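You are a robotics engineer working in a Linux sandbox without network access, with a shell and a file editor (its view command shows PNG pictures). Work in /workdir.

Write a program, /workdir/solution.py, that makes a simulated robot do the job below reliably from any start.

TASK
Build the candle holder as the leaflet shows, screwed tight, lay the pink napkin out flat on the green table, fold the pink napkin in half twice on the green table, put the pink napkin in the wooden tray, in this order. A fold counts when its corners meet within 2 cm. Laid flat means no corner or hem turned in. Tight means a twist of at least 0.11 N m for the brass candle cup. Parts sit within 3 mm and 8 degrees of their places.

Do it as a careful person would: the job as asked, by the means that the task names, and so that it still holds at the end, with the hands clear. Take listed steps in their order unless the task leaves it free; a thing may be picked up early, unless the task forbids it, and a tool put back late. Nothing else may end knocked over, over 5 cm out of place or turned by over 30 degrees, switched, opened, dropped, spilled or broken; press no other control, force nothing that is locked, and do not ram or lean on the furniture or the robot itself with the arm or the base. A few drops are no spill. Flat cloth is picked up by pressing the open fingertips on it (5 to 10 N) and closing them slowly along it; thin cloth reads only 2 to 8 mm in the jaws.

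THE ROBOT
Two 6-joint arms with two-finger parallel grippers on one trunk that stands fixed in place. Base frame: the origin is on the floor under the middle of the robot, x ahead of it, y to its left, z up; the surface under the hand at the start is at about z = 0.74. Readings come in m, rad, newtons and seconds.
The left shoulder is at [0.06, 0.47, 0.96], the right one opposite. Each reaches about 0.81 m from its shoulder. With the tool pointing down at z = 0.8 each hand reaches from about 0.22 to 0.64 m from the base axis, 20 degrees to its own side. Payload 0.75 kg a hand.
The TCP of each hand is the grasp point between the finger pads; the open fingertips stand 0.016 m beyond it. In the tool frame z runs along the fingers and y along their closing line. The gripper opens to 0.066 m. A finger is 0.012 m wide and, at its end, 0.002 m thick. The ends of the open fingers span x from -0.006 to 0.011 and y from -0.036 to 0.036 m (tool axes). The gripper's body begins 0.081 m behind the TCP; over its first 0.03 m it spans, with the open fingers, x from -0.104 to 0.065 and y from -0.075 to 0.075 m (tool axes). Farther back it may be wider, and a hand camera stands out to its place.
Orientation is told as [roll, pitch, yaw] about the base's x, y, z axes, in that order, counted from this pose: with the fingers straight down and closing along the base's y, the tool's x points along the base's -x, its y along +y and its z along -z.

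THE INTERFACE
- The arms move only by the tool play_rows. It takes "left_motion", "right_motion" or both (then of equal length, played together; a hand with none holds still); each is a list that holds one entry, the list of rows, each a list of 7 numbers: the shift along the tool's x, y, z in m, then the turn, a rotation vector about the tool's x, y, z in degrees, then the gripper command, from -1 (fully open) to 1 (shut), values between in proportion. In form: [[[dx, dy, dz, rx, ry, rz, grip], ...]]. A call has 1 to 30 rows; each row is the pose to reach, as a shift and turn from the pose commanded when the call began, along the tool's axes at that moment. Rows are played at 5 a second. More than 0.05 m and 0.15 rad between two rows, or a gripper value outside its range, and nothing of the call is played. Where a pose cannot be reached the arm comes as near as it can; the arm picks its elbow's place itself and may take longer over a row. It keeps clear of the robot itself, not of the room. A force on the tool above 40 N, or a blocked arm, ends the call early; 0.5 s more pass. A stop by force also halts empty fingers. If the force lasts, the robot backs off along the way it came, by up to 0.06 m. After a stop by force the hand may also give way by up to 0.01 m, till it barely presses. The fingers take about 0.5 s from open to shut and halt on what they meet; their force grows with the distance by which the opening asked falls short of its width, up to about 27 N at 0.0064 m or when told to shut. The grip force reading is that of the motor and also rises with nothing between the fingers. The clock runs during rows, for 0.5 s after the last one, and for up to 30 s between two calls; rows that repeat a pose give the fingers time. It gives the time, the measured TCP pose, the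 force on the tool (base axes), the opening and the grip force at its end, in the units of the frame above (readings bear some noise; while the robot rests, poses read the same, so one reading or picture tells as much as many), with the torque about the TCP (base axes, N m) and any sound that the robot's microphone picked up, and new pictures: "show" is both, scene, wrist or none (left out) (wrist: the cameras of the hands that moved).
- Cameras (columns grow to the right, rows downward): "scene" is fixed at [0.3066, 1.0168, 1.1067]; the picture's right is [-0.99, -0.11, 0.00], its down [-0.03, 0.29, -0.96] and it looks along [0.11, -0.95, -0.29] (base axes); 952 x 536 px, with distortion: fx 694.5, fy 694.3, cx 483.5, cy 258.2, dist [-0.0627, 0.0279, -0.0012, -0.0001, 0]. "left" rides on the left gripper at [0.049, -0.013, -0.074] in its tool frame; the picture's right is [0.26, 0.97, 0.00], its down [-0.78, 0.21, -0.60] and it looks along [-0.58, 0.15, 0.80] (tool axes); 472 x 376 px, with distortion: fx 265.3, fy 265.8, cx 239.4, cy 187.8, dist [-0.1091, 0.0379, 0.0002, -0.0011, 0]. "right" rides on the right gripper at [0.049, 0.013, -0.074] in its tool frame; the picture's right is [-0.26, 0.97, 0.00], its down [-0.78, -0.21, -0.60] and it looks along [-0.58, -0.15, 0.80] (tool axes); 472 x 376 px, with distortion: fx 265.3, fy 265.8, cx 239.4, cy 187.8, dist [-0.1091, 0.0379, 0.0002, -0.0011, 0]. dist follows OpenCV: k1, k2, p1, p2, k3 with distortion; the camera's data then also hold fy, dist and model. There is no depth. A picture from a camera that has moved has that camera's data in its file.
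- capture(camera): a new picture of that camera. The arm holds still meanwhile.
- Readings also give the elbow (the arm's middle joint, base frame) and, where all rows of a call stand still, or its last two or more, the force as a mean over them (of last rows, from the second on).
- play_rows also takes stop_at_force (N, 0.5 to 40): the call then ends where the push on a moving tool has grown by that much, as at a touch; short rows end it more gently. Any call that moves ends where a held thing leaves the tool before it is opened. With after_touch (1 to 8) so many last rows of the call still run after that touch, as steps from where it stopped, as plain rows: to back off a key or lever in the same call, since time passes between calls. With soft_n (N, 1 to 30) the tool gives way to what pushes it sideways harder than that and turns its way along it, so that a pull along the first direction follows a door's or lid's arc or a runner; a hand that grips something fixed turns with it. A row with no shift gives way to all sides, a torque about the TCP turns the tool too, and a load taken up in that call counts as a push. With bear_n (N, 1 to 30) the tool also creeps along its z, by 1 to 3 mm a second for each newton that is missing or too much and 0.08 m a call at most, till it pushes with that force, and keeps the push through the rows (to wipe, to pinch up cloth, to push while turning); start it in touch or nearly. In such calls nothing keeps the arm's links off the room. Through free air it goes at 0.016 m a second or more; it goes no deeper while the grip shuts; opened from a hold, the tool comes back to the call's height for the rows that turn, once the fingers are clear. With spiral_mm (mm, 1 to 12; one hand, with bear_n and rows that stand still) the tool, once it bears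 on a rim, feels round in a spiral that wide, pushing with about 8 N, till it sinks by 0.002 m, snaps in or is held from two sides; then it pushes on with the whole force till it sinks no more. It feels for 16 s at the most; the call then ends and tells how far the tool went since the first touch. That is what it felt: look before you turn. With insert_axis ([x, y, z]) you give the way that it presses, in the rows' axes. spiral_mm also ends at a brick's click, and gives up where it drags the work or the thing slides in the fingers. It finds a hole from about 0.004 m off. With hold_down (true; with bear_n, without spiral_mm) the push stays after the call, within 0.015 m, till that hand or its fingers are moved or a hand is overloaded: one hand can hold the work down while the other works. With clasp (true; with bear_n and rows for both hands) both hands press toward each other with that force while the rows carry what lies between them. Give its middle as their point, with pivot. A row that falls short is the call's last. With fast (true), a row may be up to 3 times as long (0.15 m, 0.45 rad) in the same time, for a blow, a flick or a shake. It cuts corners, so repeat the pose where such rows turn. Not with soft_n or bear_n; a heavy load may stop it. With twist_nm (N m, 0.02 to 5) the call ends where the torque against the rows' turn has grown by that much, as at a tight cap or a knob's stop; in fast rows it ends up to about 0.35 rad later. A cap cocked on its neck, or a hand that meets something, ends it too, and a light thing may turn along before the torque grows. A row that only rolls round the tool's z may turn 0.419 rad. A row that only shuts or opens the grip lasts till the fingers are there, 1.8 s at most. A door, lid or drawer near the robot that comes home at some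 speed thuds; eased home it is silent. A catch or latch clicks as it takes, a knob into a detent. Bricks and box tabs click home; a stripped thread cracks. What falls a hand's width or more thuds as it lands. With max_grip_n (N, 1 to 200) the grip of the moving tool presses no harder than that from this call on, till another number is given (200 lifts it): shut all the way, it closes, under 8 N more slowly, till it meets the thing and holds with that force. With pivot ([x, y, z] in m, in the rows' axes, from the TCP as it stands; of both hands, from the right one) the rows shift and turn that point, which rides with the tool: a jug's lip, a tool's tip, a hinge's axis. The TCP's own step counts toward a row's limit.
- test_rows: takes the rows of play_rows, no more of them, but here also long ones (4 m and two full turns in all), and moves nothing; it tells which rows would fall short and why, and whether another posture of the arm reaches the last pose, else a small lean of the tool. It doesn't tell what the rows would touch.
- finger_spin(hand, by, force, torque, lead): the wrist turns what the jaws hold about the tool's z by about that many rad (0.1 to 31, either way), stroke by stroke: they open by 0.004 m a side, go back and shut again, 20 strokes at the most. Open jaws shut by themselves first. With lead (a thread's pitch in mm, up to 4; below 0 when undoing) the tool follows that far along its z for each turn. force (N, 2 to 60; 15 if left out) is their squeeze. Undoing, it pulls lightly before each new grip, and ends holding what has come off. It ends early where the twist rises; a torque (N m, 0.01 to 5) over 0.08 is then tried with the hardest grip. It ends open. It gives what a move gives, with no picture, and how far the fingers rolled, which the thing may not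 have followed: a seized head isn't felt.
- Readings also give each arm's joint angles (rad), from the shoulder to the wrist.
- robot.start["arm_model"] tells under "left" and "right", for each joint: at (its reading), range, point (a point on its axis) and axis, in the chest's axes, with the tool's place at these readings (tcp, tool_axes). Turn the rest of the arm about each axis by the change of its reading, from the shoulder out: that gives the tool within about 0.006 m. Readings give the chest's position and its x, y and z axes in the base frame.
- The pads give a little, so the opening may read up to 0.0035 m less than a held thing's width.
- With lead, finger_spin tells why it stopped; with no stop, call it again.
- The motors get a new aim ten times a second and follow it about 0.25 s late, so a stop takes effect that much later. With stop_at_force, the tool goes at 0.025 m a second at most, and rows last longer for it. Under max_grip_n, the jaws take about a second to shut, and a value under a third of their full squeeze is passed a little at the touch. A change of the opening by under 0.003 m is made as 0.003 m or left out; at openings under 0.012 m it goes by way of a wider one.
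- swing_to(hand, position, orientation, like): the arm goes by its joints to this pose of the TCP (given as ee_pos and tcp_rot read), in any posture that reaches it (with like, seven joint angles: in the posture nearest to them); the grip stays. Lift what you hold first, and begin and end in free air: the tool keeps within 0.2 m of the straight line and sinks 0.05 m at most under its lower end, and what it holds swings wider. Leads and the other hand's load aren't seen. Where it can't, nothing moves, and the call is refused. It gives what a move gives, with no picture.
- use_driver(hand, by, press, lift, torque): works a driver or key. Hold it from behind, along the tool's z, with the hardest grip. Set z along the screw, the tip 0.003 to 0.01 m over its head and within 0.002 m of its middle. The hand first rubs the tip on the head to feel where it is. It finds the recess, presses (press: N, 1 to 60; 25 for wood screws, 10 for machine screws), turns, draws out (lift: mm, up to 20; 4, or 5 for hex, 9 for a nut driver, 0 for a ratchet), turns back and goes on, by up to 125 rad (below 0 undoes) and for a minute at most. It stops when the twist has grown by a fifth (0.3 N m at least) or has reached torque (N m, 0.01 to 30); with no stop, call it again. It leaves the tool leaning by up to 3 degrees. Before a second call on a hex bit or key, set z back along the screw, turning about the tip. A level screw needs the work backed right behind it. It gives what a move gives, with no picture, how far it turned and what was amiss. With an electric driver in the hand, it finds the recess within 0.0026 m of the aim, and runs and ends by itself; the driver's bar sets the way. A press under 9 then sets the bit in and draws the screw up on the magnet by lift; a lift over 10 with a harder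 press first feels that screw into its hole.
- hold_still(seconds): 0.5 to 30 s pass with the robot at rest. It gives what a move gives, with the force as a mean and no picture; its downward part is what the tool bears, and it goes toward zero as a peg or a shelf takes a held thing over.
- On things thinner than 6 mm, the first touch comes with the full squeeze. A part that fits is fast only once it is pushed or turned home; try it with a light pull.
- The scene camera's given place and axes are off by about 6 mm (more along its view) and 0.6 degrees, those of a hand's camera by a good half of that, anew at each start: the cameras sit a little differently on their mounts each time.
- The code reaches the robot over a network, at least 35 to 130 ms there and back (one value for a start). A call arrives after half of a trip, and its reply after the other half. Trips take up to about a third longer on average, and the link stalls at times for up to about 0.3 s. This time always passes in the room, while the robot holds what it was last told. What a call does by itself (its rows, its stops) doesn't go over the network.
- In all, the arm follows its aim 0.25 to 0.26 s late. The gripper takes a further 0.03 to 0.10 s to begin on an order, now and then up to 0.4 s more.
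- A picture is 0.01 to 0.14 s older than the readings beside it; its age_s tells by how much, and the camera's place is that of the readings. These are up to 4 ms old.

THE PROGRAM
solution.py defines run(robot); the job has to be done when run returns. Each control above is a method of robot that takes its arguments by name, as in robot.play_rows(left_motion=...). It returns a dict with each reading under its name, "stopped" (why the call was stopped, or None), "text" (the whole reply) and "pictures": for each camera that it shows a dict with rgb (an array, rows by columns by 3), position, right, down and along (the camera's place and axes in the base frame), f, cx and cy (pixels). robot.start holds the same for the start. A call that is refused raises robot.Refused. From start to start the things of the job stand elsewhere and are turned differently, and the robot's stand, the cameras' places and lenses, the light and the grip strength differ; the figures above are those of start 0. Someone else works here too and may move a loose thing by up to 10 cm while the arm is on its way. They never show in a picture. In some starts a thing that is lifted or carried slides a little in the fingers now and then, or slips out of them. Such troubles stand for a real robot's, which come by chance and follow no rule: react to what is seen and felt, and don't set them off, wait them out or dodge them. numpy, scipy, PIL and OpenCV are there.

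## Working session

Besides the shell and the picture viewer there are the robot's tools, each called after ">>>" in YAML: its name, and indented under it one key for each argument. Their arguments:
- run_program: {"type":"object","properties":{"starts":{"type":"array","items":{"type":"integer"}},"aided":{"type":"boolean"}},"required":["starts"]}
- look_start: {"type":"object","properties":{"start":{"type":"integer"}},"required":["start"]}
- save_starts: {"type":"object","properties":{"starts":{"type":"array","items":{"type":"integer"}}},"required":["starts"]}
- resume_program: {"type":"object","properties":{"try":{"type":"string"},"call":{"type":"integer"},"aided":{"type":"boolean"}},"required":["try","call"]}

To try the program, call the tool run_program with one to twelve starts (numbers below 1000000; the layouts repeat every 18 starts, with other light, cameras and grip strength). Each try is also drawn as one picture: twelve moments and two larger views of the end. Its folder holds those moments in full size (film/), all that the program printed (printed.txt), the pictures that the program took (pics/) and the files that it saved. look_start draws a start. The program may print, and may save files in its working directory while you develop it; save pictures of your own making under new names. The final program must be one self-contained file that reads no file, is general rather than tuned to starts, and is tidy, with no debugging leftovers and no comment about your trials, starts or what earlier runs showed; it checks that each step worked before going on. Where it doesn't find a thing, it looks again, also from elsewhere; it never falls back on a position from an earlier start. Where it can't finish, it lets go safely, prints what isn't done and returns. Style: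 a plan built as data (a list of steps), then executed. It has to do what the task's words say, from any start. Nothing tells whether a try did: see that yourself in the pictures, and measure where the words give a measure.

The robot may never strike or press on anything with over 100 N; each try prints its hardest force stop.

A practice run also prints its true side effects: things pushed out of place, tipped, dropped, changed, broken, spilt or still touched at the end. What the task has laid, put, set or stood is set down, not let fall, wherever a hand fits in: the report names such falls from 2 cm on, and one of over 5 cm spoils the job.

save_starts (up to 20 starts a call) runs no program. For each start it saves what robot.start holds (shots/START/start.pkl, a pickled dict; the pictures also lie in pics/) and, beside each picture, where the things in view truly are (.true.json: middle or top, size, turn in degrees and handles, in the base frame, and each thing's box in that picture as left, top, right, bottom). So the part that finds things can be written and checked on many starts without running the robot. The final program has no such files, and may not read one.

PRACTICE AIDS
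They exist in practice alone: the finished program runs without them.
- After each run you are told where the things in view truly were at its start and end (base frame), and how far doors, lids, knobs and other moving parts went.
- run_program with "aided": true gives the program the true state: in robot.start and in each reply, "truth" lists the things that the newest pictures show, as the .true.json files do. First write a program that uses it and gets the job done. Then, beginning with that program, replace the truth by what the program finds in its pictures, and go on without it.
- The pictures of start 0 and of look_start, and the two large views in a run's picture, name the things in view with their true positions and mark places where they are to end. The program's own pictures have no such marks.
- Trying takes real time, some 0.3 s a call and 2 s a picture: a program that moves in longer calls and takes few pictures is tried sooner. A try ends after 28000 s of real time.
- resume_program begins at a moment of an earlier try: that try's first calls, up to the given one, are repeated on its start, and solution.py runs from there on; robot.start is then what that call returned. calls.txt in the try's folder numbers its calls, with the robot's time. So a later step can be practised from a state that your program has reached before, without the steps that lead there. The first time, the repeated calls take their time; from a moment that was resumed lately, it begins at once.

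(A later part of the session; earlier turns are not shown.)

View /workdir/v/a.png

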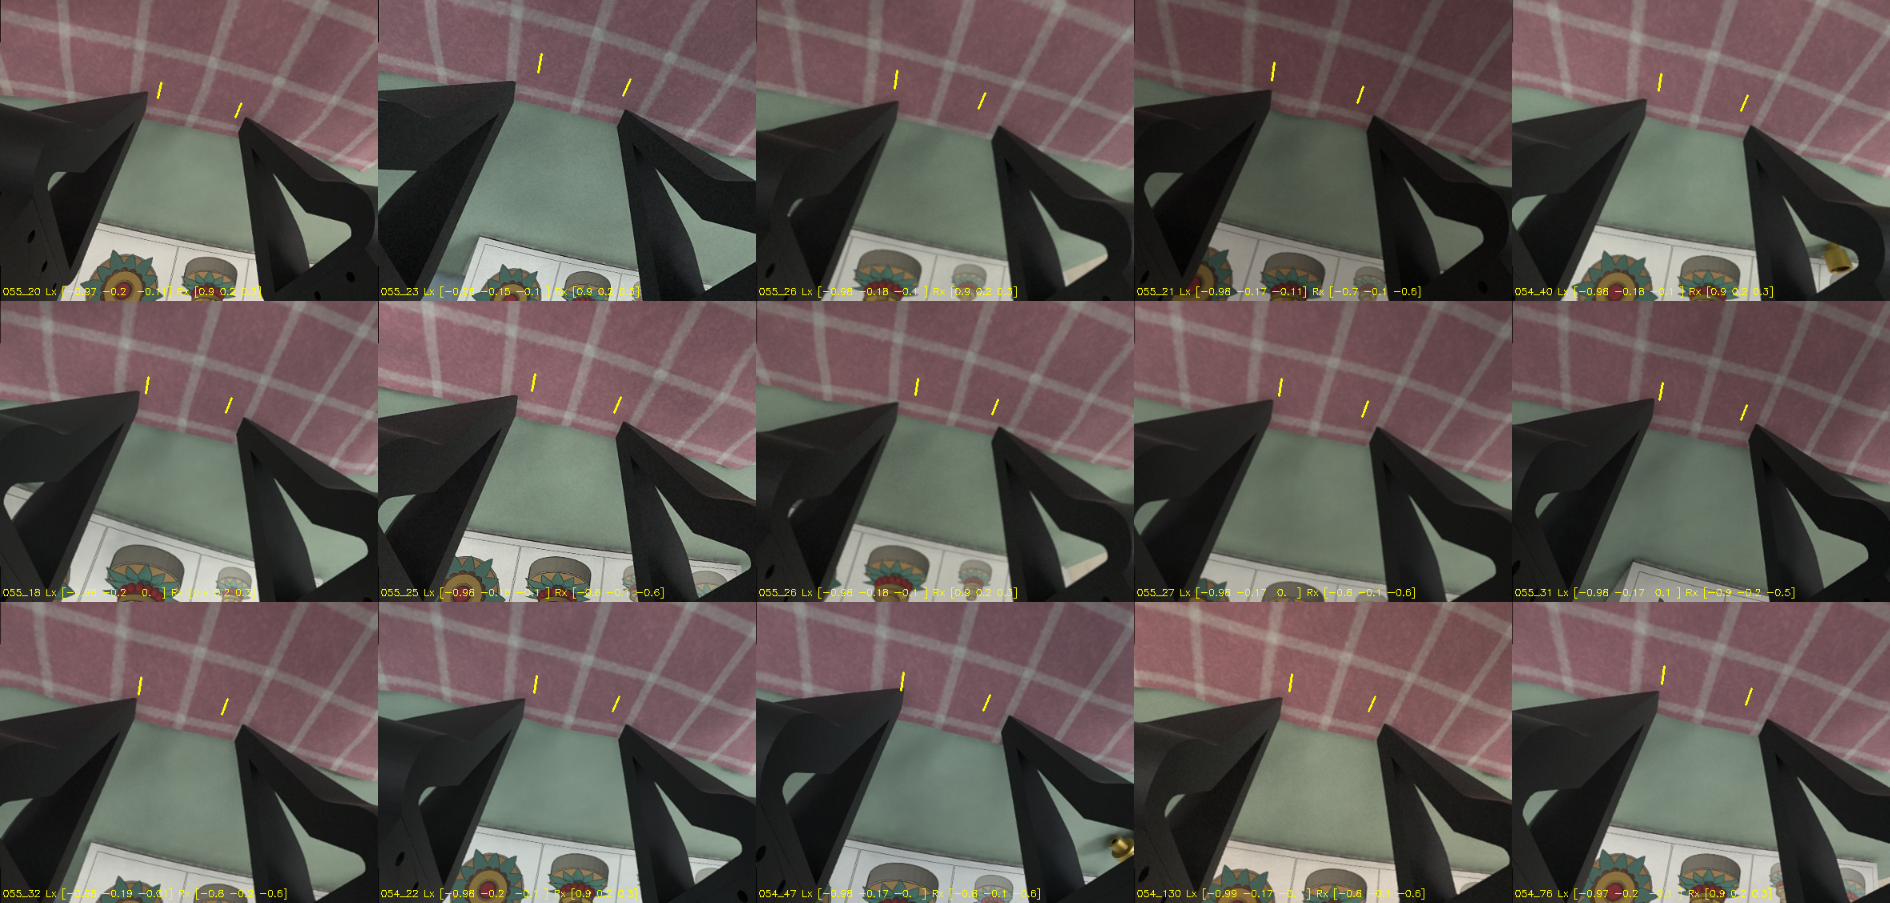

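```bash
cd /workdir; wc -l src/*.py; cat src/65_napkin.py
```

```text
   149 src/10_geometry.py
   399 src/20_robot.py
    80 src/25_planning.py
   245 src/30_calibration.py
    91 src/40_seeing.py
   255 src/50_parts_seeing.py
   455 src/55_holder.py
   203 src/60_napkin_seeing.py
   614 src/65_napkin.py
    82 src/80_plan.py
  2573 total
# --------------------------------------------------------------------------------------------
# Laying out, folding and putting away the napkin
# --------------------------------------------------------------------------------------------

NEAR, FAR = -1, 1       # the hem by which the napkin is swept out
HEM_SPAN = 0.204        # of the hands as they hold a hem taut
HEM_DROP = 0.3          # how far the napkin then hangs down, about
RUN_UP = {NEAR: 0.235, FAR: 0.21}       # how far behind the middle of its site it hangs
FARTHEST = 0.718        # that the hands can hold it from the robot
FOLD_DROP = 0.142       # and how far it hangs from a crease
CREASE_SPAN = 0.286     # of the hands as they pinch the first crease
SHORT_SPAN = 0.138      # and the second
HEM_INSET = 0.02        # how far inside the hems the second is pinched
CREASE_INSET = 0.005    # and how far inside the first crease
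SLIDE = 0.06            # how far the napkin slides while it is pinched at its hems
LEAD = 0.02             # and how far the hand that draws it goes ahead meanwhile
TRAIL = 0.11            # the folded napkin follows a hand like a rod of this length
TAUT = 0.012            # they draw a crease out by this much
EMPTY = 0.0008          # shut fingers read less than this if they hold no cloth
BUNCH = 0.007           # and more than this if a crease stands crosswise between them


def drawn_back(arm, pose, height, way):
    """A pose raised, and moved toward the arm's shoulder but not over the stand."""
    pos = pose[0] + np.r_[-way * toward(arm.bearing(pose[0])), height]
    return np.maximum(pos, [min(pose[0][0], 0.26), -np.inf, -np.inf]), pose[1]


def spread(poses, way):
    """The poses of both hands, with their fingertips this much farther apart."""
    tips = {arm: pos + TIP * rot[:, 2] for arm, (pos, rot) in poses.items()}
    middle = sum(tips.values()) / 2
    return {arm: (pos + way / 2 * unit(tips[arm] - middle), rot) for arm, (pos, rot) in poses.items()}


def square(centre, angle):
    """The corners of the napkin lying flat, in the order of Napkin.quad."""
    return centre + SIDE / 2 * np.array([(-1, 1), (-1, -1), (1, -1), (1, 1)]) @ turn(UP * angle)[:2, :2].T


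class Folder:
    """Both hands' work on the napkin."""

    def __init__(self, body, room):
        self.body, self.room = body, room
        self.napkin = None              # as it was last seen
        self.site = None                # the centre and heading of the square where it is laid out
        self.swept = [FAR, FAR]         # the sides to which it has been swept out; a new sweep is best made to the other
        self.refolds = 0                # how often its corners have not met
        self.closed = None              # the heading from its middle to its closed corner, once it is folded twice

    @property
    def leeway(self):
        """How much more is put down to the cameras' errors, the more often the napkin has been swept out."""
        return np.clip(0.0007 * (len(self.swept) - 5), 0, 0.007)

    # Seeing

    def look(self, centre=None):
        """See the napkin anew from both sides, and from more places until it shows whole."""
        body, centre, views, napkin = self.body, self.napkin.centre if centre is None else centre, [], None
        for back, yaw, lean, aside in ((0.04, 1.8, 0.3, 0), (0.16, 1.2, -0.15, 0), (0.04, 1.8, 0.3, -0.2), (0.04, 1.8, 0.3, 0.2)):
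            x, y = np.clip(centre + [0, aside], (0.39, -0.12), (0.5, 0.12))
            body.travel({arm: (at((x - back, y + 0.24 * arm.side), 0.31), attitude(-yaw * arm.side, lean)) for arm in body.arms}, grip=-1)
            views += [body.view(arm) for arm in body.arms]
            try:
                napkin = Napkin(views, centre)
            except Again:
                centre = np.array([x, y])
                continue
            centre = napkin.centre
            if napkin.whole:
                break
        if not napkin:
            raise Failed("the napkin is not to be seen")
        self.napkin = napkin
        dev_look(self)
        return napkin

    def find_napkin(self):
        top = self.room.map
        pink = grown(top.anywhere(is_pink) & ~top.anywhere(is_table), 2)
        self.look((top.outline(pink) if pink.any() else self.room.edge[:, 0]).mean(0))

    def look_at_tray(self):
        """Views of the tray from two sides."""
        arm, centre, views = self.body.right, self.room.tray[0] if self.room.tray else np.array([0.48, -0.33]), []
        for yaw in (0.9, -0.6):
            self.body.travel({arm: arm.reaching(at(centre - 0.08 * toward(yaw), 0.26), attitude(yaw, -0.2))}, grip=-1)
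            views.append(self.body.view(arm))
        return views, centre

    def find_tray(self):
        tray = find_tray(*self.look_at_tray())
        say("W tray", tray, self.room.tray, self.body.robot.truth.get("wooden tray", {}).get("centre"))
        self.room.tray = tray or self.room.tray
        if not self.room.tray:
            raise Again("the tray is not to be seen")

    # Planning

    def plan(self, stations, stiffness=0.3):
        """The cost and the poses for these stations, clear of all that stands on the table."""
        boxes = [Box(box.middle, box.axes, box.half + 0.008) for box in self.room.boxes()]
        return plan_hands(stations, [TABLE] + boxes, stiffness)

    def sites(self, half, run_up, easiest, work):
        """Centres and headings where a rectangle has room and the hands can do their work, the best first.

        The run-up lies beyond its side along the heading. The search starts from the sites that suit the
        arms best, each as x, y and heading. For a site, work gives the lists of stations that must be in reach.
        """
        ranked = []
        for (x, y, angle), dx, dy, swing in itertools.product(easiest, range(-2, 8), range(-5, 9), range(-2, 3)):
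            site = np.array([x + 0.0125 * dx, y + 0.016 * dy]), angle + 0.1 * swing
            room, edge = self.room.clearance(*site, half)
            if room > 0.004 and edge > 0.015:
                beyond = self.room.clearance(site[0] + toward(site[1]) * half[0], site[1], (run_up, half[1] - 0.02))[0]
                tight = max(0.035 - room, 0) + max(0.03 - edge, 0) + 0.3 * max(0.01 - beyond, 0)
                ranked.append((tight + 0.007 * norm([dx, dy, swing]), site))
        for _, site in sorted(ranked, key=lambda entry: entry[0])[:250]:
            if all(self.plan(job[::-1])[1] for job in work(site)):
                yield site

    def hem_stations(self, site, hem, span):
        """For the hands that hold a hem: to let the napkin hang, trail it over the site and spread the hem."""
        centre, angle = site
        back = -min(RUN_UP[hem], FARTHEST - centre[0])
        steps = [(back, HEM_DROP + 0.02, 0, 0.6), (back, HEM_DROP, 0, 0.6), (back + 0.03, HEM_DROP - 0.035, 0, 0.6),
                 (back + 0.1, HEM_DROP - 0.075, 0, 0.6), (0.01, 0.12, 0, 0.3), (0.12, 0.02, 0, 0),
                 (0.123, 0.001, -0.026, 0), (0.157, 0.001, HEM_GAP + 0.041, 0)]
        return [in_line(self.body.arms, centre + toward(angle) * hem * way, across(toward(angle)), max(span + wider, 0.175),
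                        height, angle + math.pi / 2, 0, slack) for way, height, wider, slack in steps]

    def corner_stations(self, corners, diagonal):
        """For shut fingers just inside the ends of one diagonal, of corners in the order of Napkin.quad."""
        left, right = corners[[0, 2] if diagonal else [3, 1]]
        return in_line(self.body.arms, (left + right) / 2, unit(left - right), norm(left - right) - 0.03, 0.001, math.pi / 2, 0, 0.6)

    def crease_stations(self, site, span, steps):
        """For the hands that hold a crease across a site's heading."""
        centre, angle = site
        return [in_line(self.body.arms, centre + toward(angle) * way, across(toward(angle)), span, height, angle, tilt, slack)
                for way, height, tilt, slack in steps]

    def lifting(self, site, span):
        """Stations to take a crease and lift it."""
        return (self.crease_stations(site, span, [(0, 0.001, 0, 0)])
                + self.crease_stations(site, span + TAUT, [(0, FOLD_DROP + 0.03, 0, 0.9)]))

    def laying(self, site, span, tilt):
        """Stations to trail the hanging halves over a site and lay their crease along its side.

        The less the layers bend at the tilted fingers, the less they shift against each other.
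        """
        stations = self.crease_stations(site, span + TAUT, [(0.13, FOLD_DROP + 0.028, 0, 0.9), (0.125, FOLD_DROP + 0.01, tilt / 2, 0.9),
                                                            (0.035, FOLD_DROP - 0.035, tilt, 0.9), (-0.055, 0.04 * tilt, tilt, tilt - 0.2)])
        stations[-1][self.body.left].slack = 0.15
        return stations

    # Moving

    def onto_line(self, arm, pose, edge):
        """The pose just below a hand, shifted so that the nearest white line runs midway between its fingers.

        If the way from there to the cloth's edge is given, that is made true too.
        """
        view, xy, way = self.body.view(arm), (pose[0] + TIP * pose[1][:, 2])[:2], unit(pose[1][:2, 1])
        shift = line_offset(view, xy, way) * way
        if edge is not None:
            shift += edge_offset(view, xy + shift + edge, unit(edge)) * unit(edge)
        say("W line", arm.name, shift.round(4))
        return pose[0] + np.r_[shift, 0], pose[1]

    def come_down(self, poses, gap, press, astride=None):
        """Bring the fingertips down on the cloth from above, and press.

        Astride names the hands that go onto a white line, each with its way to the cloth's edge or None.
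        """
        body, astride = self.body, astride or {}
        body.travel({arm: drawn_back(arm, poses[arm], 0.16, 0.07) if arm in poses else park_pose(arm) for arm in body.arms},
                    grip=grip_for(gap), max_grip_n=200)
        body.move({arm: [drawn_back(arm, pose, 0.14, 0.02), raised(pose, 0.025)] for arm, pose in poses.items()})
        poses.update({arm: self.onto_line(arm, poses[arm], edge) for arm, edge in astride.items()})
        goals, astray = dict(poses), list(poses)
        for again in range(4):
            for arm in astray if again else ():
                poses[arm] = poses[arm][0] + (goals[arm][0] - arm.pos) * [0.8, 0.8, 0], poses[arm][1]
            body.move({arm: [raised(poses[arm], 0.008)] for arm in astray}, speed=0.05)
            if body.follow({arm: [raised(poses[arm], 0.003)] + [poses[arm]] * 3 for arm in astray}, press=[0, 0, press / 2, press]):
                self.rise(poses)
                raise Again("a hand has come down on something")
            astray = [arm for arm in astride if (np.abs((goals[arm][0] - arm.pos) @ arm.rot[:, :2]) > (0.004, 0.0018)).any()]
            if astride: say("W e", [(1000 * (arm.pos - goals[arm][0]) @ arm.rot).round(1) for arm in poses])
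            if not astray:
                break

    def rise(self, arms):
        """Lift the hands off the cloth and apart."""
        self.body.move({arm: [raised(arm.pose, 0.05)] for arm in arms}, speed=0.1)
        self.body.move({arm: [drawn_back(arm, arm.pose, 0.09, 0.02), drawn_back(arm, arm.pose, 0.11, 0.07)] for arm in arms})

    def gather(self, poses, wide, narrow, press, squeeze):
        """Close the pressing fingers slowly. Where the robot stops because the cloth slips, press anew and go on."""
        for _ in range(4):
            widths = np.linspace(wide, narrow, math.ceil((wide - narrow) / 0.0041) + 1)[1:]
            stopped = self.body.still(poses, [grip_for(width) for width in widths], max_grip_n=squeeze)
            wide = max(arm.width for arm in poses)
            if not stopped or wide < narrow + 0.003:
                return
            say("W regather", wide)
            self.body.follow({arm: [pose] * 2 for arm, pose in poses.items()}, grip=grip_for(wide), press=[press / 2, press])

    def shut(self, poses, press, deep):
        """Shut the fingers on what they have gathered. They squeeze hard only on what is thin, since a bunch would tangle.

        For a deep pinch they stop pressing before they shut, so that they also get what lies within the ridge.
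        """
        body = self.body
        w0 = [arm.width for arm in poses]
        if not deep:
            body.still(poses, [1, 1, 1], max_grip_n=10)
        body.follow({arm: [pose, pose, raised(pose, 0.002), raised(pose, 0.004)] for arm, pose in poses.items()}, press=[press / 2, press / 4, 0, 0])
        if deep:
            body.still(poses, [1, 1, 1], max_grip_n=4)
        w1 = [arm.width for arm in poses]
        body.still(poses, [1, 1], max_grip_n=200 if max(arm.width for arm in poses) < BUNCH else 10)
        say("W pinch", w0, w1, [arm.width for arm in poses])

    def pinch(self, poses, gap, press, crease=False):
        """Pinch up the cloth under the fingertips, for a crease along a white line, and make sure that each hand has it."""
        self.come_down(poses, gap, press, dict.fromkeys(poses if crease else ()))
        self.gather(poses, gap, 0.014, press, 12 if crease else 200)
        self.shut(poses, press, crease)
        if min(arm.width for arm in poses) < EMPTY or (crease and max(arm.width for arm in poses) > BUNCH):
            self.unpinch(poses, gap)
            raise Again("the fingers have not got the napkin")

    def pinch_layers(self, start, end, way):
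        """Pinch a ridge in both layers: with the right hand at their crease, and this way from it with the left at their hems.

        There the lower layer would stick to the table, so the right hand keeps it sliding while the left one closes.
        """
        body, (left, right), planned = self.body, self.body.arms, dict(start)
        self.come_down(start, HEM_GAP, 7, {left: HEM_INSET * way, right: -CREASE_INSET * way})
        span = norm(left.tip - right.tip)
        self.gather({right: start[right]}, HEM_GAP, 0.014, 7, 12)
        self.shut({right: start[right]}, 7, True)
        if not EMPTY < right.width < BUNCH:
            self.unpinch(start, HEM_GAP)
            raise Again("the fingers have not got the crease")
        end = {arm: (pose[0] + start[arm][0] - planned[arm][0], pose[1]) for arm, pose in end.items()}
        shares = np.linspace(0, 1, 13)[1:]
        widths = np.interp(shares, (0.25, 1), (HEM_GAP, 0.014))
        paths = {arm: [between(start[arm], end[arm], share) for share in shares] for arm in body.arms}
        paths[right] = [(pos + np.r_[-min(4 * share, 1) * LEAD * way, 0.004], rot) for share, (pos, rot) in zip(shares, paths[right])]
        for _ in range(4):
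            first = (widths > left.width + 0.002).sum()
            stopped = body.follow({arm: path[first:] for arm, path in paths.items()}, press={left: 7, right: 0},
< truncated lines 272-374 >
...stations.append(in_line(arms, start + share * (end - start), toward(level + (1 - share) * turned), wide, 0.07 + 0.2 * share, 0, 0, slack))
                for arm, own in zip(arms, askew):
                    stations[-1][arm].closing = level + (1 - share) * (own + turned) / 2
            poses = self.plan(stations + self.hem_stations(self.site, way, span))[1]
            if poses:
                say("W sweep", hem, last - first, swing, round(turned, 2), round(-cost, 2), (1000 * margins).round().astype(int).tolist(), *places, "over" * over)
                for arm, own in zip(arms, askew):      # a leaning hand holds the pinched ridge up or down
                    ridge = poses[0][arm][1].T @ np.r_[across(hem * toward(level + own)), 0]
                    for held in poses[-7:-4]:
                        held[arm] = raised(held[arm], -0.032 * (held[arm][1] @ ridge)[2])
                return way, poses
        return None

    def stretch(self, hem, first, last):
        """Draw the ends of a hem apart and more nearly abreast, so that both hands can take it."""
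        left, right = self.napkin.spots(first, last, hem)[1]
        middle, line = (left + right) / 2, unit(left - right)
        for share in (0.5, 0):
            turned = heading(line) + share * wrap(self.site[1] + math.pi / 2 - heading(line))
            ends = [(middle, line, norm(left - right)), (middle - 0.025 * hem * across(line), toward(turned), 0.225)]
            if poses := self.plan([in_line(self.body.arms, *end, 0.001, math.pi / 2, 0, 0.6) for end in ends])[1]:
                say("W stretch", left, right, share)
                return self.drag(*poses)

    def stroke(self, xy, way):
        """Hold the napkin down with one finger, and stroke it out this way past a place with the other."""
        for swing in (0, -0.3, 0.3):
            line = toward(heading(way) + swing)
            poses = min((self.plan([{arm: Station(at(xy - inset * line, 0.001), heading(line))} for inset in (0.044, 0.013)], 20)
                         for arm in self.body.arms), key=lambda plan: plan[0])[1]
            if poses:
                say("W stroke", xy, way, swing)
                start, end = poses
                self.come_down(start, 0.004, 2.5)
                self.body.follow({arm: [between(start[arm], end[arm], k / 8) for k in range(1, 9)] for arm in start},
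                                 grip=[grip_for(width) for width in np.linspace(0.012, OPENING, 8)], press=2.5)
                return self.rise(start)

    def sweep(self, hem, poses):
        """Lift the napkin by a hem, trail it over the table, and spread that hem as the fingers open."""
        body, (down, spread) = self.body, poses[-2:]
        self.pinch(poses[0], HEM_GAP, 7)
        self.swept.append(hem)
        self.carry([{arm: raised(pose, 0.025) for arm, pose in poses[0].items()}] + poses[1:-6], 0.15, rest=3)
        self.carry(poses[-6:-2], 0.14)
        self.carry([down], 0.05)
        body.follow({arm: [pose] * 2 for arm, pose in down.items()}, press=[1, 2])
        body.follow({arm: [between(down[arm], spread[arm], k / 8) for k in range(1, 9)] for arm in body.arms},
                    grip=[grip_for(width) for width in np.minimum(0.014 + 0.0072 * np.arange(8), 0.05)], press=2, max_grip_n=200)
        self.rise(body.arms)

    def square_up(self):
        """Draw the ends of the slacker diagonal out to where they belong."""
        quad, (centre, angle) = self.napkin.quad, self.site
        spokes = quad - quad.mean(0)
        own = heading([dot(spokes, square(0, 0)).sum(), dot(spokes, square(0, math.pi / 2)).sum()])
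        diagonal = int(self.napkin.diagonals.argmin() == 0)
        for share in (0.2, 0.6, 1.0):
            site = quad.mean(0) + share * (centre - quad.mean(0)), own + share * (angle - own)
            poses = self.plan([self.corner_stations(corners, diagonal) for corners in (quad, square(*site))])[1]
            if poses and (min(self.room.clearance(*site, (SIDE / 2, SIDE / 2))) > 0.008 or share == 1):
                say("W square", diagonal, share, site)
                return self.drag(*poses)

    def fetch(self):
        """Pinch the napkin with one hand, wherever that can be done, and trail it onto its site."""
        napkin, centre = self.napkin, self.site[0]
        places = napkin.map.xy[::12, ::12][grown(napkin.mask, -20)[::12, ::12]]
        way = unit(centre - napkin.centre)
        for xy, closing in itertools.product(places[np.argsort(-places @ way)], np.arange(4) * math.pi / 4):
            floor = self.room.floor_at(xy, closing)
            if floor is None:
                continue
            path = [(xy, floor + 0.001, 0), ((xy + centre) / 2, 0.2, 0.9), (centre + 0.04 * way, 0.16, 0.9), (centre + 0.08 * way, 0.015, 0.6)]
            poses = min((self.plan([{arm: Station(at(place, height), closing, 0, slack)} for place, height, slack in path])
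                         for arm in self.body.arms), key=lambda plan: plan[0])[1]
            if poses:
                say("W fetch", xy, closing, floor)
                self.pinch(poses[0], HEM_GAP, 8)
                self.carry([{arm: raised(pose, 0.05) for arm, pose in poses[0].items()}] + poses[1:], 0.12)
                return self.release(poses[0], (0, 0))
        raise Failed("the napkin is out of reach")

    def sweep_out(self, side=None):
        """Sweep the napkin out by its likeliest hem; or, given a side, over by the hem that lies there."""
        hems = [hem for hem in self.hems() if side in (None, hem[1])]
        sweep = self.plan_sweep([hem for hem in hems if hem[0] < hems[0][0] + 0.7], bool(side))
        if hems and not sweep and self.napkin.area < 0.72 * SIDE ** 2:
            self.stretch(*hems[0][1:])
            self.look()
            hems = self.hems()
        sweep = sweep or self.plan_sweep(hems, bool(side))
        if not sweep:
            return self.fetch()
        self.sweep(*sweep)
        if side:
            self.swept.append(sweep[0])

    def smooth(self):
        """Draw the open napkin square and stroke out its worst corner, till it is flat."""
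        squarings, strokes = 3, 1
        while self.napkin.is_open() and not self.napkin.is_flat(self.leeway):
            if squarings and self.napkin.missing.max() < 0.0165:
                squarings -= 1
                self.square_up()
            elif strokes:
                squarings, strokes = min(squarings + 1, 2), 0
                self.stroke(*self.napkin.worst_corner())
            else:
                break
            self.look()

    def lay_flat(self):
        """Sweep the napkin out by one hem after another. A corner that stays tucked under is brought on top."""
        self.look()
        tucks = 0
        while len(self.swept) < 40:
            if tucks < 2:
                self.sweep_out()
            else:
                tucks = 0
                self.sweep_out(FAR if self.napkin.worst_corner()[1] @ toward(self.site[1]) > 0 else NEAR)
            self.look()
            self.smooth()
            if self.napkin.is_flat(self.leeway):
                return
            tucks = (tucks + 1) * self.napkin.is_open()
        raise Failed("the napkin does not come to lie flat")

    def plan_fold(self, taking, start, span, sites, tilt):
        """Poses to take a crease, lift it at start so that the halves hang together, and lay them down.

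        They go onto that site where the hands change their lean least; it is returned too.
        """
        plans = []
        for site in itertools.islice(sites, 25):
            midway = (start[0] + site[0] + 0.13 * toward(site[1])) / 2, start[1] + wrap(site[1] - start[1]) / 2
            cost, poses = self.plan(taking + self.lifting(start, span) + self.lifting(midway, span)[1:] + self.laying(site, span, tilt), 60)
            if poses:
                plans.append((cost + 0.005 * len(plans), poses, site))
        if not plans:
            raise Undone("the napkin lies out of reach for folding")
        _, poses, site = min(plans, key=lambda plan: plan[0])
        say("W fold", start, site, round(span, 3), [[round(math.asin(p[arm][1][2, 0] / math.hypot(p[arm][1][2, 0], p[arm][1][2, 2])), 1) for p in poses] for arm in poses[0]], [round(math.asin(abs(p[1][2, 1])), 2) for p in poses[-1].values()])
        return poses, site

    def lay(self, poses, site):
        """Lift the crease that the hands hold and lay the halves down. Returns the napkin as it then lies."""
        self.swept += [NEAR, NEAR]
        self.carry(poses[:-2], 0.12, rest=3)
        self.carry(poses[-2:], 0.1)
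        self.release(self.body.arms, -0.025 * toward(site[1]))
        return self.look(site[0])

    def fold_once(self):
        """Fold the far half onto the near one, and lay them aslant, so that both hands reach the next crease."""
        def work(site):
            return ([self.lifting((site[0] + [0.004, stray], site[1] - math.pi / 2), SHORT_SPAN) for stray in (-0.014, 0.014)]
                    + [self.laying(site, CREASE_SPAN, 0.55)])

        if not self.napkin.is_flat(self.leeway + 0.004):
            raise Undone("the napkin does not lie flat")
        near_left, near_right, far_right, far_left = quad = self.napkin.quad
        line = unit(near_left + far_left - near_right - far_right)
        middle = np.mean(self.napkin.chord(quad.mean(0), line), 0)
        sites = self.sites((SIDE / 4, SIDE / 2), 0.05, [(0.455, 0.075, 0.28)], work)
        poses, site = self.plan_fold([], (middle, heading(line) - math.pi / 2), CREASE_SPAN, sites, 0.55)
        self.pinch(poses[0], HEM_GAP, 7, crease=True)
        if not self.lay(poses[1:], site).is_folded(SIDE / 2, SIDE):
            raise Undone("the halves of the napkin do not meet")

    def fold_again(self):
        """Fold both layers in half, and lay them with their closed corner in reach of the right hand."""
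        def work(site):
            lead = site[1] - 0.75 * math.pi
            return [[{self.body.right: Station(at(site[0] + 0.085 * toward(lead) + 0.008, 0.001), lead + math.pi / 2)}],
                    self.laying(site, span, 0.85)]

        napkin, way, angle = self.napkin, toward(self.napkin.angle), self.napkin.angle - math.pi / 2
        if not napkin.is_folded(SIDE / 2, SIDE) or napkin.sizes[0] > napkin.sizes[1]:
            raise Undone("the napkin does not lie folded in half")
        crease, hem = napkin.chord(napkin.centre, way) + np.outer((CREASE_INSET, -HEM_INSET), way)
        middle, span = (crease + hem) / 2, norm(hem - crease)
        sites = self.sites((SIDE / 4, SIDE / 4), 0.05, [(0.45, 0.02, -0.8)], work)
        poses, site = self.plan_fold(self.lifting((middle, angle), span)[:1], (middle - SLIDE * way, angle), span, sites, 0.85)
        wider = self.pinch_layers(*poses[:2], way) - span
        self.closed = site[1] - 0.75 * math.pi
        napkin = self.lay([spread(both, wider) for both in poses[2:]], site)
        if not napkin.is_folded(SIDE / 2, SIDE / 2, leeway=min(0.0155 + 0.0015 * self.refolds, 0.021)):
            self.refolds += 1
            raise Undone("the corners of the napkin do not meet")

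    def plan_carry(self):
        """Poses to draw the folded napkin by its closed corner along a curve and over the rim, till it lies amid the tray."""
        arm, napkin, (centre, angle) = self.body.right, self.napkin, self.room.tray
        lead = self.closed + wrap(4 * (napkin.angle + math.pi / 4 - self.closed)) / 4
        start = napkin.rim[(napkin.rim @ toward(lead)).argmax()] - (0.028, 0.021)[dev_variant(self.body)] * toward(lead)
        share, plans = np.linspace(0, 1, 41), []
        for way in np.arange(-2.8, 0.3, 0.2):
            trailing = way
            for _ in range(3):
                end = centre + 0.087 * toward(trailing)
                knots = [start, start + 0.08 * toward(lead), end - 0.2 * toward(way), end]
                curve = sum(math.comb(3, k) * np.outer(share ** k * (1 - share) ** (3 - k), knot) for k, knot in enumerate(knots))
                trailing = lead
                for step in np.diff(curve, axis=0):
                    trailing += step @ across(toward(trailing)) / TRAIL
            askew = abs(wrap(4 * (trailing - angle) + math.pi)) / 4
            headings = np.unwrap([heading(step) for step in np.gradient(curve, axis=0)])
            gone = np.r_[0, np.cumsum(np.linalg.norm(np.diff(curve, axis=0), axis=1))]
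            heights = np.minimum(np.minimum(0.001 + 0.8 * gone, 0.08), 0.016 + 0.6 * (gone[-1] - gone))
            path = list(zip(curve, heights, headings))[::4] + [(end, TRAY_FLOOR + 0.002, headings[-1])]
            for swing in (0, -0.4, 0.4, -0.8, 0.8) if askew < 0.33 else ():
                cost, poses = self.plan([{arm: Station(at(xy, height), turned + swing + math.pi / 2, 0, 0.45 * (height > 0.02))}
                                         for xy, height, turned in path], 3)
                if poses:
                    plans.append((cost + np.abs(np.diff(headings)).sum() + 2 * abs(swing) + 15 * askew ** 2, poses, way, trailing, askew, swing))
        if not plans:
            raise Undone("the folded napkin is out of reach")
        say("W carry kind", round(lead, 2), [np.round([p[0], *p[2:]], 2).tolist() for p in sorted(plans, key=lambda p: p[0])[:2]])
        return min(plans, key=lambda plan: plan[0])[1]

    def put_in_tray(self):
        arm = self.body.right
        if not self.napkin.is_folded(SIDE / 2, SIDE / 2):
            raise Undone("the napkin does not lie folded")
        poses = self.plan_carry()
        self.pinch(poses[0], (0.045, 0.056)[dev_variant(self.body)], 9)
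        self.carry(poses[1:3], 0.1)
        self.carry(poses[3:5], 0.1)
        self.carry(poses[5:-1], 0.1)
        self.body.follow({arm: [poses[-1][arm]] * 2}, press=[1, 2])
        self.body.still([arm], [grip_for(width) for width in np.linspace(0.014, 0.044, 6)], max_grip_n=200)
        self.rise([arm])
        views, centre = self.look_at_tray()
        self.napkin = Napkin(views, centre)
        self.room.tray = find_tray(views, centre, (is_wood, is_cloth)) or self.room.tray
        say("W in tray", self.room.tray, self.room.within_tray(self.napkin.rim))
        dev_look(self)
        if self.room.within_tray(self.napkin.rim) < -0.006 or self.napkin.sizes.max() > SIDE / 2 + 0.025:
            raise Undone("the napkin does not lie folded in the tray")

    def let_go(self):
        """Lower the hands that still have the cloth, and open them."""
        arms = [arm for arm in self.body.arms if arm.grip > 0.9 and arm.width > EMPTY]
        if arms:
            self.body.move({arm: [raised(arm.pose, min(TABLE_Z + TRAY_RIM + 0.005 - arm.tip[2], 0))] for arm in arms}, speed=0.1)
            self.release(arms, (0, 0))

    def recover(self):
        """After a mishap, let go of the napkin and see how it lies."""
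        self.let_go()
        self.look()
```

```bash
cd /workdir; cat src/60_napkin_seeing.py; cat src/80_plan.py
```

```text
# --------------------------------------------------------------------------------------------
# Seeing the napkin
# --------------------------------------------------------------------------------------------

SIDE = 0.32             # of the napkin
CHECK = 0.04            # the spacing of its white lines
HEM_GAP = 0.05          # of the fingers as they pinch a hem


def line_offset(view, xy, way):
    """How far in this direction from a place the nearest white line across it runs, or 0 if none shows."""
    offsets, along = np.arange(-0.017, 0.0171, 0.0005), np.arange(-0.03, 0.03, 0.001)
    places = xy + offsets[:, None, None] * way + along[:, None] * across(way)
    points = np.dstack([places, np.full(places.shape[:2], TABLE_Z + 0.003)])
    tint = view.sample(view.tint, points)
    good = (view.sample(view.free.astype(np.float32), points) > 0.99) & is_cloth(tint)
    good = good.mean(0) > 0.95
    if good.sum() < 8:
        return 0.0
    red = np.convolve(np.median(tint[:, good, 0], 1), np.ones(9) / 9, "valid")
    return offsets[4 + red.argmin()] if np.median(red) - red.min() > 0.05 else 0.0


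def edge_offset(view, xy, way):
    """How far in this direction from a place the cloth ends, or 0 if that does not show."""
    offsets = np.arange(-0.02, 0.0201, 0.001)
    places = xy + offsets[:, None, None] * way + offsets[:, None] * across(way)
    points = np.dstack([places, np.full(places.shape[:2], TABLE_Z + 0.003)])
    votes = (view.sample(view.free.astype(np.float32), points) > 0.99) * (2.0 * is_cloth(view.sample(view.tint, points)) - 1)
    return offsets[(votes.sum(1).cumsum() - 2e4 * offsets ** 2).argmax()]


class Corner:
    """A corner of the napkin's outline, with the directions of its two sides: the second lies left of the first."""

    def __init__(self, xy, first, second, index):
        self.xy, self.first, self.second, self.index = xy, first, second, index
        self.score = 0.0


class Napkin:
    """The napkin as it lies, from views of the hands' cameras."""

    def __init__(self, views, centre, half=0.3):
        self.map = top = Map(views, centre, half)
        pink = grown(grown(top.anywhere(is_pink), -2), 9)
        mask = grown(grown(pink & is_cloth(top.tint), 3), -3)
        mask = grown(grown(mask, -2), 2)
        if mask.sum() < 3000:
            raise Again("the napkin is not in view")
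        self.rim = top.outline(mask)
        self.mask = np.zeros(mask.shape, np.uint8)
        cv2.fillPoly(self.mask, [np.round((self.rim - top.origin)[:, ::-1] / top.step).astype(np.int32)], 1)
        self.area = self.mask.sum() * top.step ** 2
        self.centre = top.xy[self.mask > 0].mean(0)
        self.whole = top.read(grown(top.known, -3), self.rim).mean() > 0.99
        self.corners = self.find_corners()
        self.quad = self.find_quad()
        self.middle, self.angle, self.sizes = fit_rectangle(self.rim)

    def bend(self, steps):
        """How far the rim turns to the left at each of its places, over this many steps to either side."""
        ahead, behind = np.roll(self.rim, -steps, 0) - self.rim, self.rim - np.roll(self.rim, steps, 0)
        return wrap(np.arctan2(ahead[:, 1], ahead[:, 0]) - np.arctan2(behind[:, 1], behind[:, 0]))

    def find_quad(self):
        """The four places on the rim that span most: near left, near right, far right and far left."""
        quad = self.rim[(self.rim @ [[-1, -1, 1, 1], [1, -1, -1, 1]]).argmax(0)]
        for k in list(range(4)) * 3:
            quad[k] = self.rim[(self.rim @ across(quad[k - 1] - quad[k - 3])).argmax()]
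        return np.roll(quad, -int((quad @ [-1, 1]).argmax()), 0)

    def hems(self, way):
        """The likeliest ends of a hem that faces this way, or of a sound one beside it: a score and two steps along the rim."""
        count = len(self.rim)
        worth, sound = 0.5 * np.clip(self.bend(28), 0, 1.5), np.zeros(count, bool)
        for corner in self.corners:
            worth[corner.index] += 0.1 + corner.score
            sound[corner.index] = corner.score > 0.45
        ends = np.union1d(np.arange(0, count, 14), [corner.index for corner in self.corners]).astype(int)
        first, last = (grid.ravel() for grid in np.meshgrid(ends, ends))
        steps = (last - first) % count
        length, facing = steps * self.map.step, unit(self.rim[last] - self.rim[first]) @ across(way)
        sound = sound[first] & sound[last] & (np.abs(length - SIDE + 0.005) < 0.025)
        score = worth[first] + worth[last] + 2 * facing - 0.5 * ((length - 0.3) / 0.07) ** 2 + 1.8 * sound
        spread = self.area > 0.72 * SIDE ** 2
        if spread:      # what is turned in comes out best if it trails, so the hem should run between the short sides
            longer = self.sides - (np.roll(self.sides, 1) + np.roll(self.sides, -1)) / 2
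            apart = (self.rim[first] + self.rim[last])[:, None] - self.quad - np.roll(self.quad, 1, 0)
            score += np.clip(longer / 0.009, -4, 2.5)[np.linalg.norm(apart, axis=2).argmin(1)]
        order = np.argsort(-score)
        order = order[((length > 0.18) & (length < 0.42) & (facing > np.where(sound | spread, -0.25, 0.3)))[order]][:90]
        return list(zip(score[order], first[order], first[order] + steps[order]))

    def depth(self, xy):
        """How far inside the rim a place lies."""
        return cv2.pointPolygonTest(self.rim.astype(np.float32), tuple(xy), True)

    def spot(self, end, way):
        """Going this way along the rim from a hem's end, the first place where both open fingers stand well on the cloth.

        Returns how far that is, the place, and the rim's direction there.
        """
        for steps in range(31, 56, 3):
            before, here, after = self.rim[(end + way * steps + np.array([-18, 0, 18])) % len(self.rim)]
            line = unit(after - before)
            place = here + 0.012 * across(line)
            if min(self.depth(place + side * HEM_GAP / 2 * line) for side in (1, -1)) > 0.007:
                break
        return steps * self.map.step, place, line

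    def spots(self, first, last, hem):
        """The same for both ends of a hem, that of the left hand first."""
        return [np.array(own) for own in zip(*[self.spot(first, 1), self.spot(last, -1)][::-hem])]

    @property
    def sides(self):
        return np.linalg.norm(self.quad - np.roll(self.quad, 1, 0), axis=1)

    @property
    def diagonals(self):
        return np.linalg.norm(self.quad[:2] - self.quad[2:], axis=1)

    @property
    def missing(self):
        """How far short the outline stays of each place where two of its sides would meet."""
        ends = [int(np.linalg.norm(self.rim - corner, axis=1).argmin()) for corner in self.quad]
        gaps = []
        for end in ends:
            lines = []
            for way in (1, -1):
                points = self.rim[(end + way * np.arange(45, 130)) % len(self.rim)]
                lines.append((points.mean(0), np.linalg.svd(points - points.mean(0), full_matrices=False)[2][0]))
            (a, first), (b, second) = lines
            meeting = a + first * np.linalg.lstsq(np.c_[first, -second], b - a, rcond=None)[0][0]
            gaps.append(np.linalg.norm(self.rim - meeting, axis=1).min())
        return np.array(gaps)

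    def chord(self, xy, way):
        """The ends of the straight cut through the napkin that passes this place in this direction."""
        steps = np.arange(-0.25, 0.25, 0.001)
        places = xy + steps[:, None, None] * way + np.linspace(-0.02, 0.02, 9)[:, None] * across(way)
        inside = steps[self.map.read(self.mask, places).mean(1) > 0.5]
        return xy + inside[0] * way, xy + inside[-1] * way

    def worst_corner(self):
        """The place on the rim where a corner is most likely turned in, and the way outward there."""
        quad, rim = self.quad, self.rim
        sound = [max([corner.score for corner in self.corners if norm(corner.xy - xy) < 0.015], default=0) for xy in quad]
        k = np.argmax(self.missing - 0.012 * np.array(sound) - 0.3 * np.tile(self.diagonals, 2))
        whole = quad[k - 2] + 1.4 * SIDE * unit(quad[k - 1] + quad[k - 3] - 2 * quad[k - 2])
        step = np.linalg.norm(rim - whole, axis=1).argmin()
        return rim[step], across(unit(rim[step - 28] - rim[(step + 28) % len(rim)]))

    def is_open(self):
        """Whether it is spread out, but for its corners."""
        return self.area > 0.915 * SIDE ** 2 and self.sides.min() > SIDE - 0.055

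    def is_flat(self, leeway=0.0):
        """A corner or hem that is turned in would blunt the outline, or shorten a side or a diagonal."""
        return (self.area > 0.955 * SIDE ** 2 and self.missing.max() < 0.0145
                and self.sides.min() > SIDE - 0.02 - leeway and self.diagonals.min() > 1.414 * SIDE - 0.0155 - leeway)

    def is_folded(self, *sizes, leeway=0.021):
        """Whether it fills a rectangle of about these sizes. Layers that do not meet would cover more."""
        spare = np.sort(self.sizes) - sorted(sizes)
        return -0.015 < spare.min() and spare.max() < leeway and abs(self.area - math.prod(sizes)) < 0.0036

    def find_corners(self):
        """The sharp turns of the outline, scored by how much they look like a true corner lying flat."""
        rim, bend, corners = self.rim, self.bend(18), []
        peak = bend >= np.max([np.roll(bend, k) for k in range(-12, 13)], 0)
        for index in np.flatnonzero(peak & (bend > 0.7)):
            lines = []
            for way in (1, -1):
                points = rim[(index + way * np.arange(5, 34)) % len(rim)]
                direction = np.linalg.svd(points - points.mean(0), full_matrices=False)[2][0]
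                lines.append((points.mean(0), direction * np.sign(direction @ (points[-1] - points[0]))))
            (a, first), (b, second) = lines
            xy = rim[index]
            if across(first) @ second > 0.6:
                xy = a + first * np.linalg.solve(np.c_[first, -second], b - a)[0]
            corner = Corner(xy if norm(xy - rim[index]) < 0.01 else rim[index], first, second, index)
            corner.score = self.likeness(corner) * math.exp(-(first @ second / 0.4) ** 2)
            corners.append(corner)
        return sorted(corners, key=lambda corner: -corner.score)

    def likeness(self, corner):
        """How well the white lines near a corner run along both of its sides, as they do at a hem."""
        steps = np.arange(0.002, 0.056, 0.002)
        u, v = np.meshgrid(steps, steps, indexing="ij")
        places = corner.xy + u[..., None] * corner.first + v[..., None] * corner.second
        best = 0.0
        for tint, seen in zip(self.map.tints, self.map.seen):
            white = -np.clip(self.map.read(tint[..., 0], places), 0.15, 0.55)
            if self.map.read(seen, places).mean() < 0.97 or white.std() < 1e-4:
                continue
            lines = [np.exp(-(((steps - shift + CHECK / 2) % CHECK - CHECK / 2) / 0.0035) ** 2)
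                     for shift in np.arange(-0.002, 0.008, 0.002)]
            for a in lines:
                for b in lines:
                    best = max(best, np.corrcoef(np.maximum.outer(a, b).ravel(), white.ravel())[0, 1])
        return best
# --------------------------------------------------------------------------------------------
# The plan
# --------------------------------------------------------------------------------------------

@dataclasses.dataclass(eq=False)
class Step:
    """One step of the job. Its action checks its own result and raises if that is amiss."""

    name: str
    action: object
    recover: object = None  # what is done before another try
    undone: str = None      # the step to go back to when the work so far no longer holds
    tries: int = 8


def make_plan(builder, folder):
    build, relook, flat = builder.recover, folder.recover, "lay the napkin out flat"
    return [Step("find the napkin", folder.find_napkin),
            Step("pull the napkin off the parts", folder.uncover, relook),
            Step("set the foot where there is room", builder.set_foot, build),
            Step("find the stud", builder.look_at_holder, build),
            Step("put the leaf collar on the stud", functools.partial(builder.thread, COLLAR), build),
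            Step("put the berry ring on the stud", functools.partial(builder.thread, RING), build),
            Step("put the drip dish on the stud", functools.partial(builder.thread, DISH), build),
            Step("screw the candle cup tight", builder.screw_cup, build),
            Step("move the holder out of the way", builder.clear_holder, build),
            Step("stand the candle in its cup", builder.stand_candle, build),
            Step("find room for the napkin", folder.choose_site, relook),
            Step(flat, folder.lay_flat, folder.let_go, tries=20),
            Step("fold the napkin in half", folder.fold_once, relook, flat),
            Step("fold the napkin in half again", folder.fold_again, relook, flat),
            Step("find the tray", folder.find_tray),
            Step("put the napkin in the tray", folder.put_in_tray, relook, flat)]


def make_ending(builder, folder):
    """The steps that leave the hands empty and clear, however far the job has got."""
    return [Step("set down the part in the hand", builder.put_aside, tries=2),
            Step("let go of the napkin", folder.let_go, tries=2),
            Step("take the hands clear", functools.partial(park, builder.body), tries=2)]


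def execute(plan):
    """Do the steps in their order, trying again after a mishap. Returns the names of those that are not done."""
    names, mishaps, index, mend = [step.name for step in plan], dict.fromkeys(plan, 0), 0, None
    while index < len(plan):
        step = plan[index]
        say("W STEP", step.name)
        try:
            try:
                if mend:
                    mend()
                step.action()
            except (ValueError, IndexError, cv2.error) as error:
                say("W ERROR", __import__("traceback").format_exc())
                raise Again("the pictures make no sense") from error
            index, mend = index + 1, None
        except Failed as trouble:
            say("W AGAIN", trouble)
            print(f"{step.name}: {trouble}")
            mishaps[step] += 1
            if not isinstance(trouble, Again) or mishaps[step] == step.tries:
                break
            if isinstance(trouble, Undone):
                index, mend = names.index(step.undone), None
            else:
                mend = step.recover
    return names[index:]


def run(robot):
    body = Body(robot)
    try:
        room = Room(*calibrate(body))
    except Failed as trouble:
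        print("Nothing is done:", trouble)
        return
    builder, folder = Builder(body, room), Folder(body, room)
    left = execute(make_plan(builder, folder))
    for step in make_ending(builder, folder):
        left += execute([step])
    print("Not done: " + "; ".join(left) if left else "All is done.")
```

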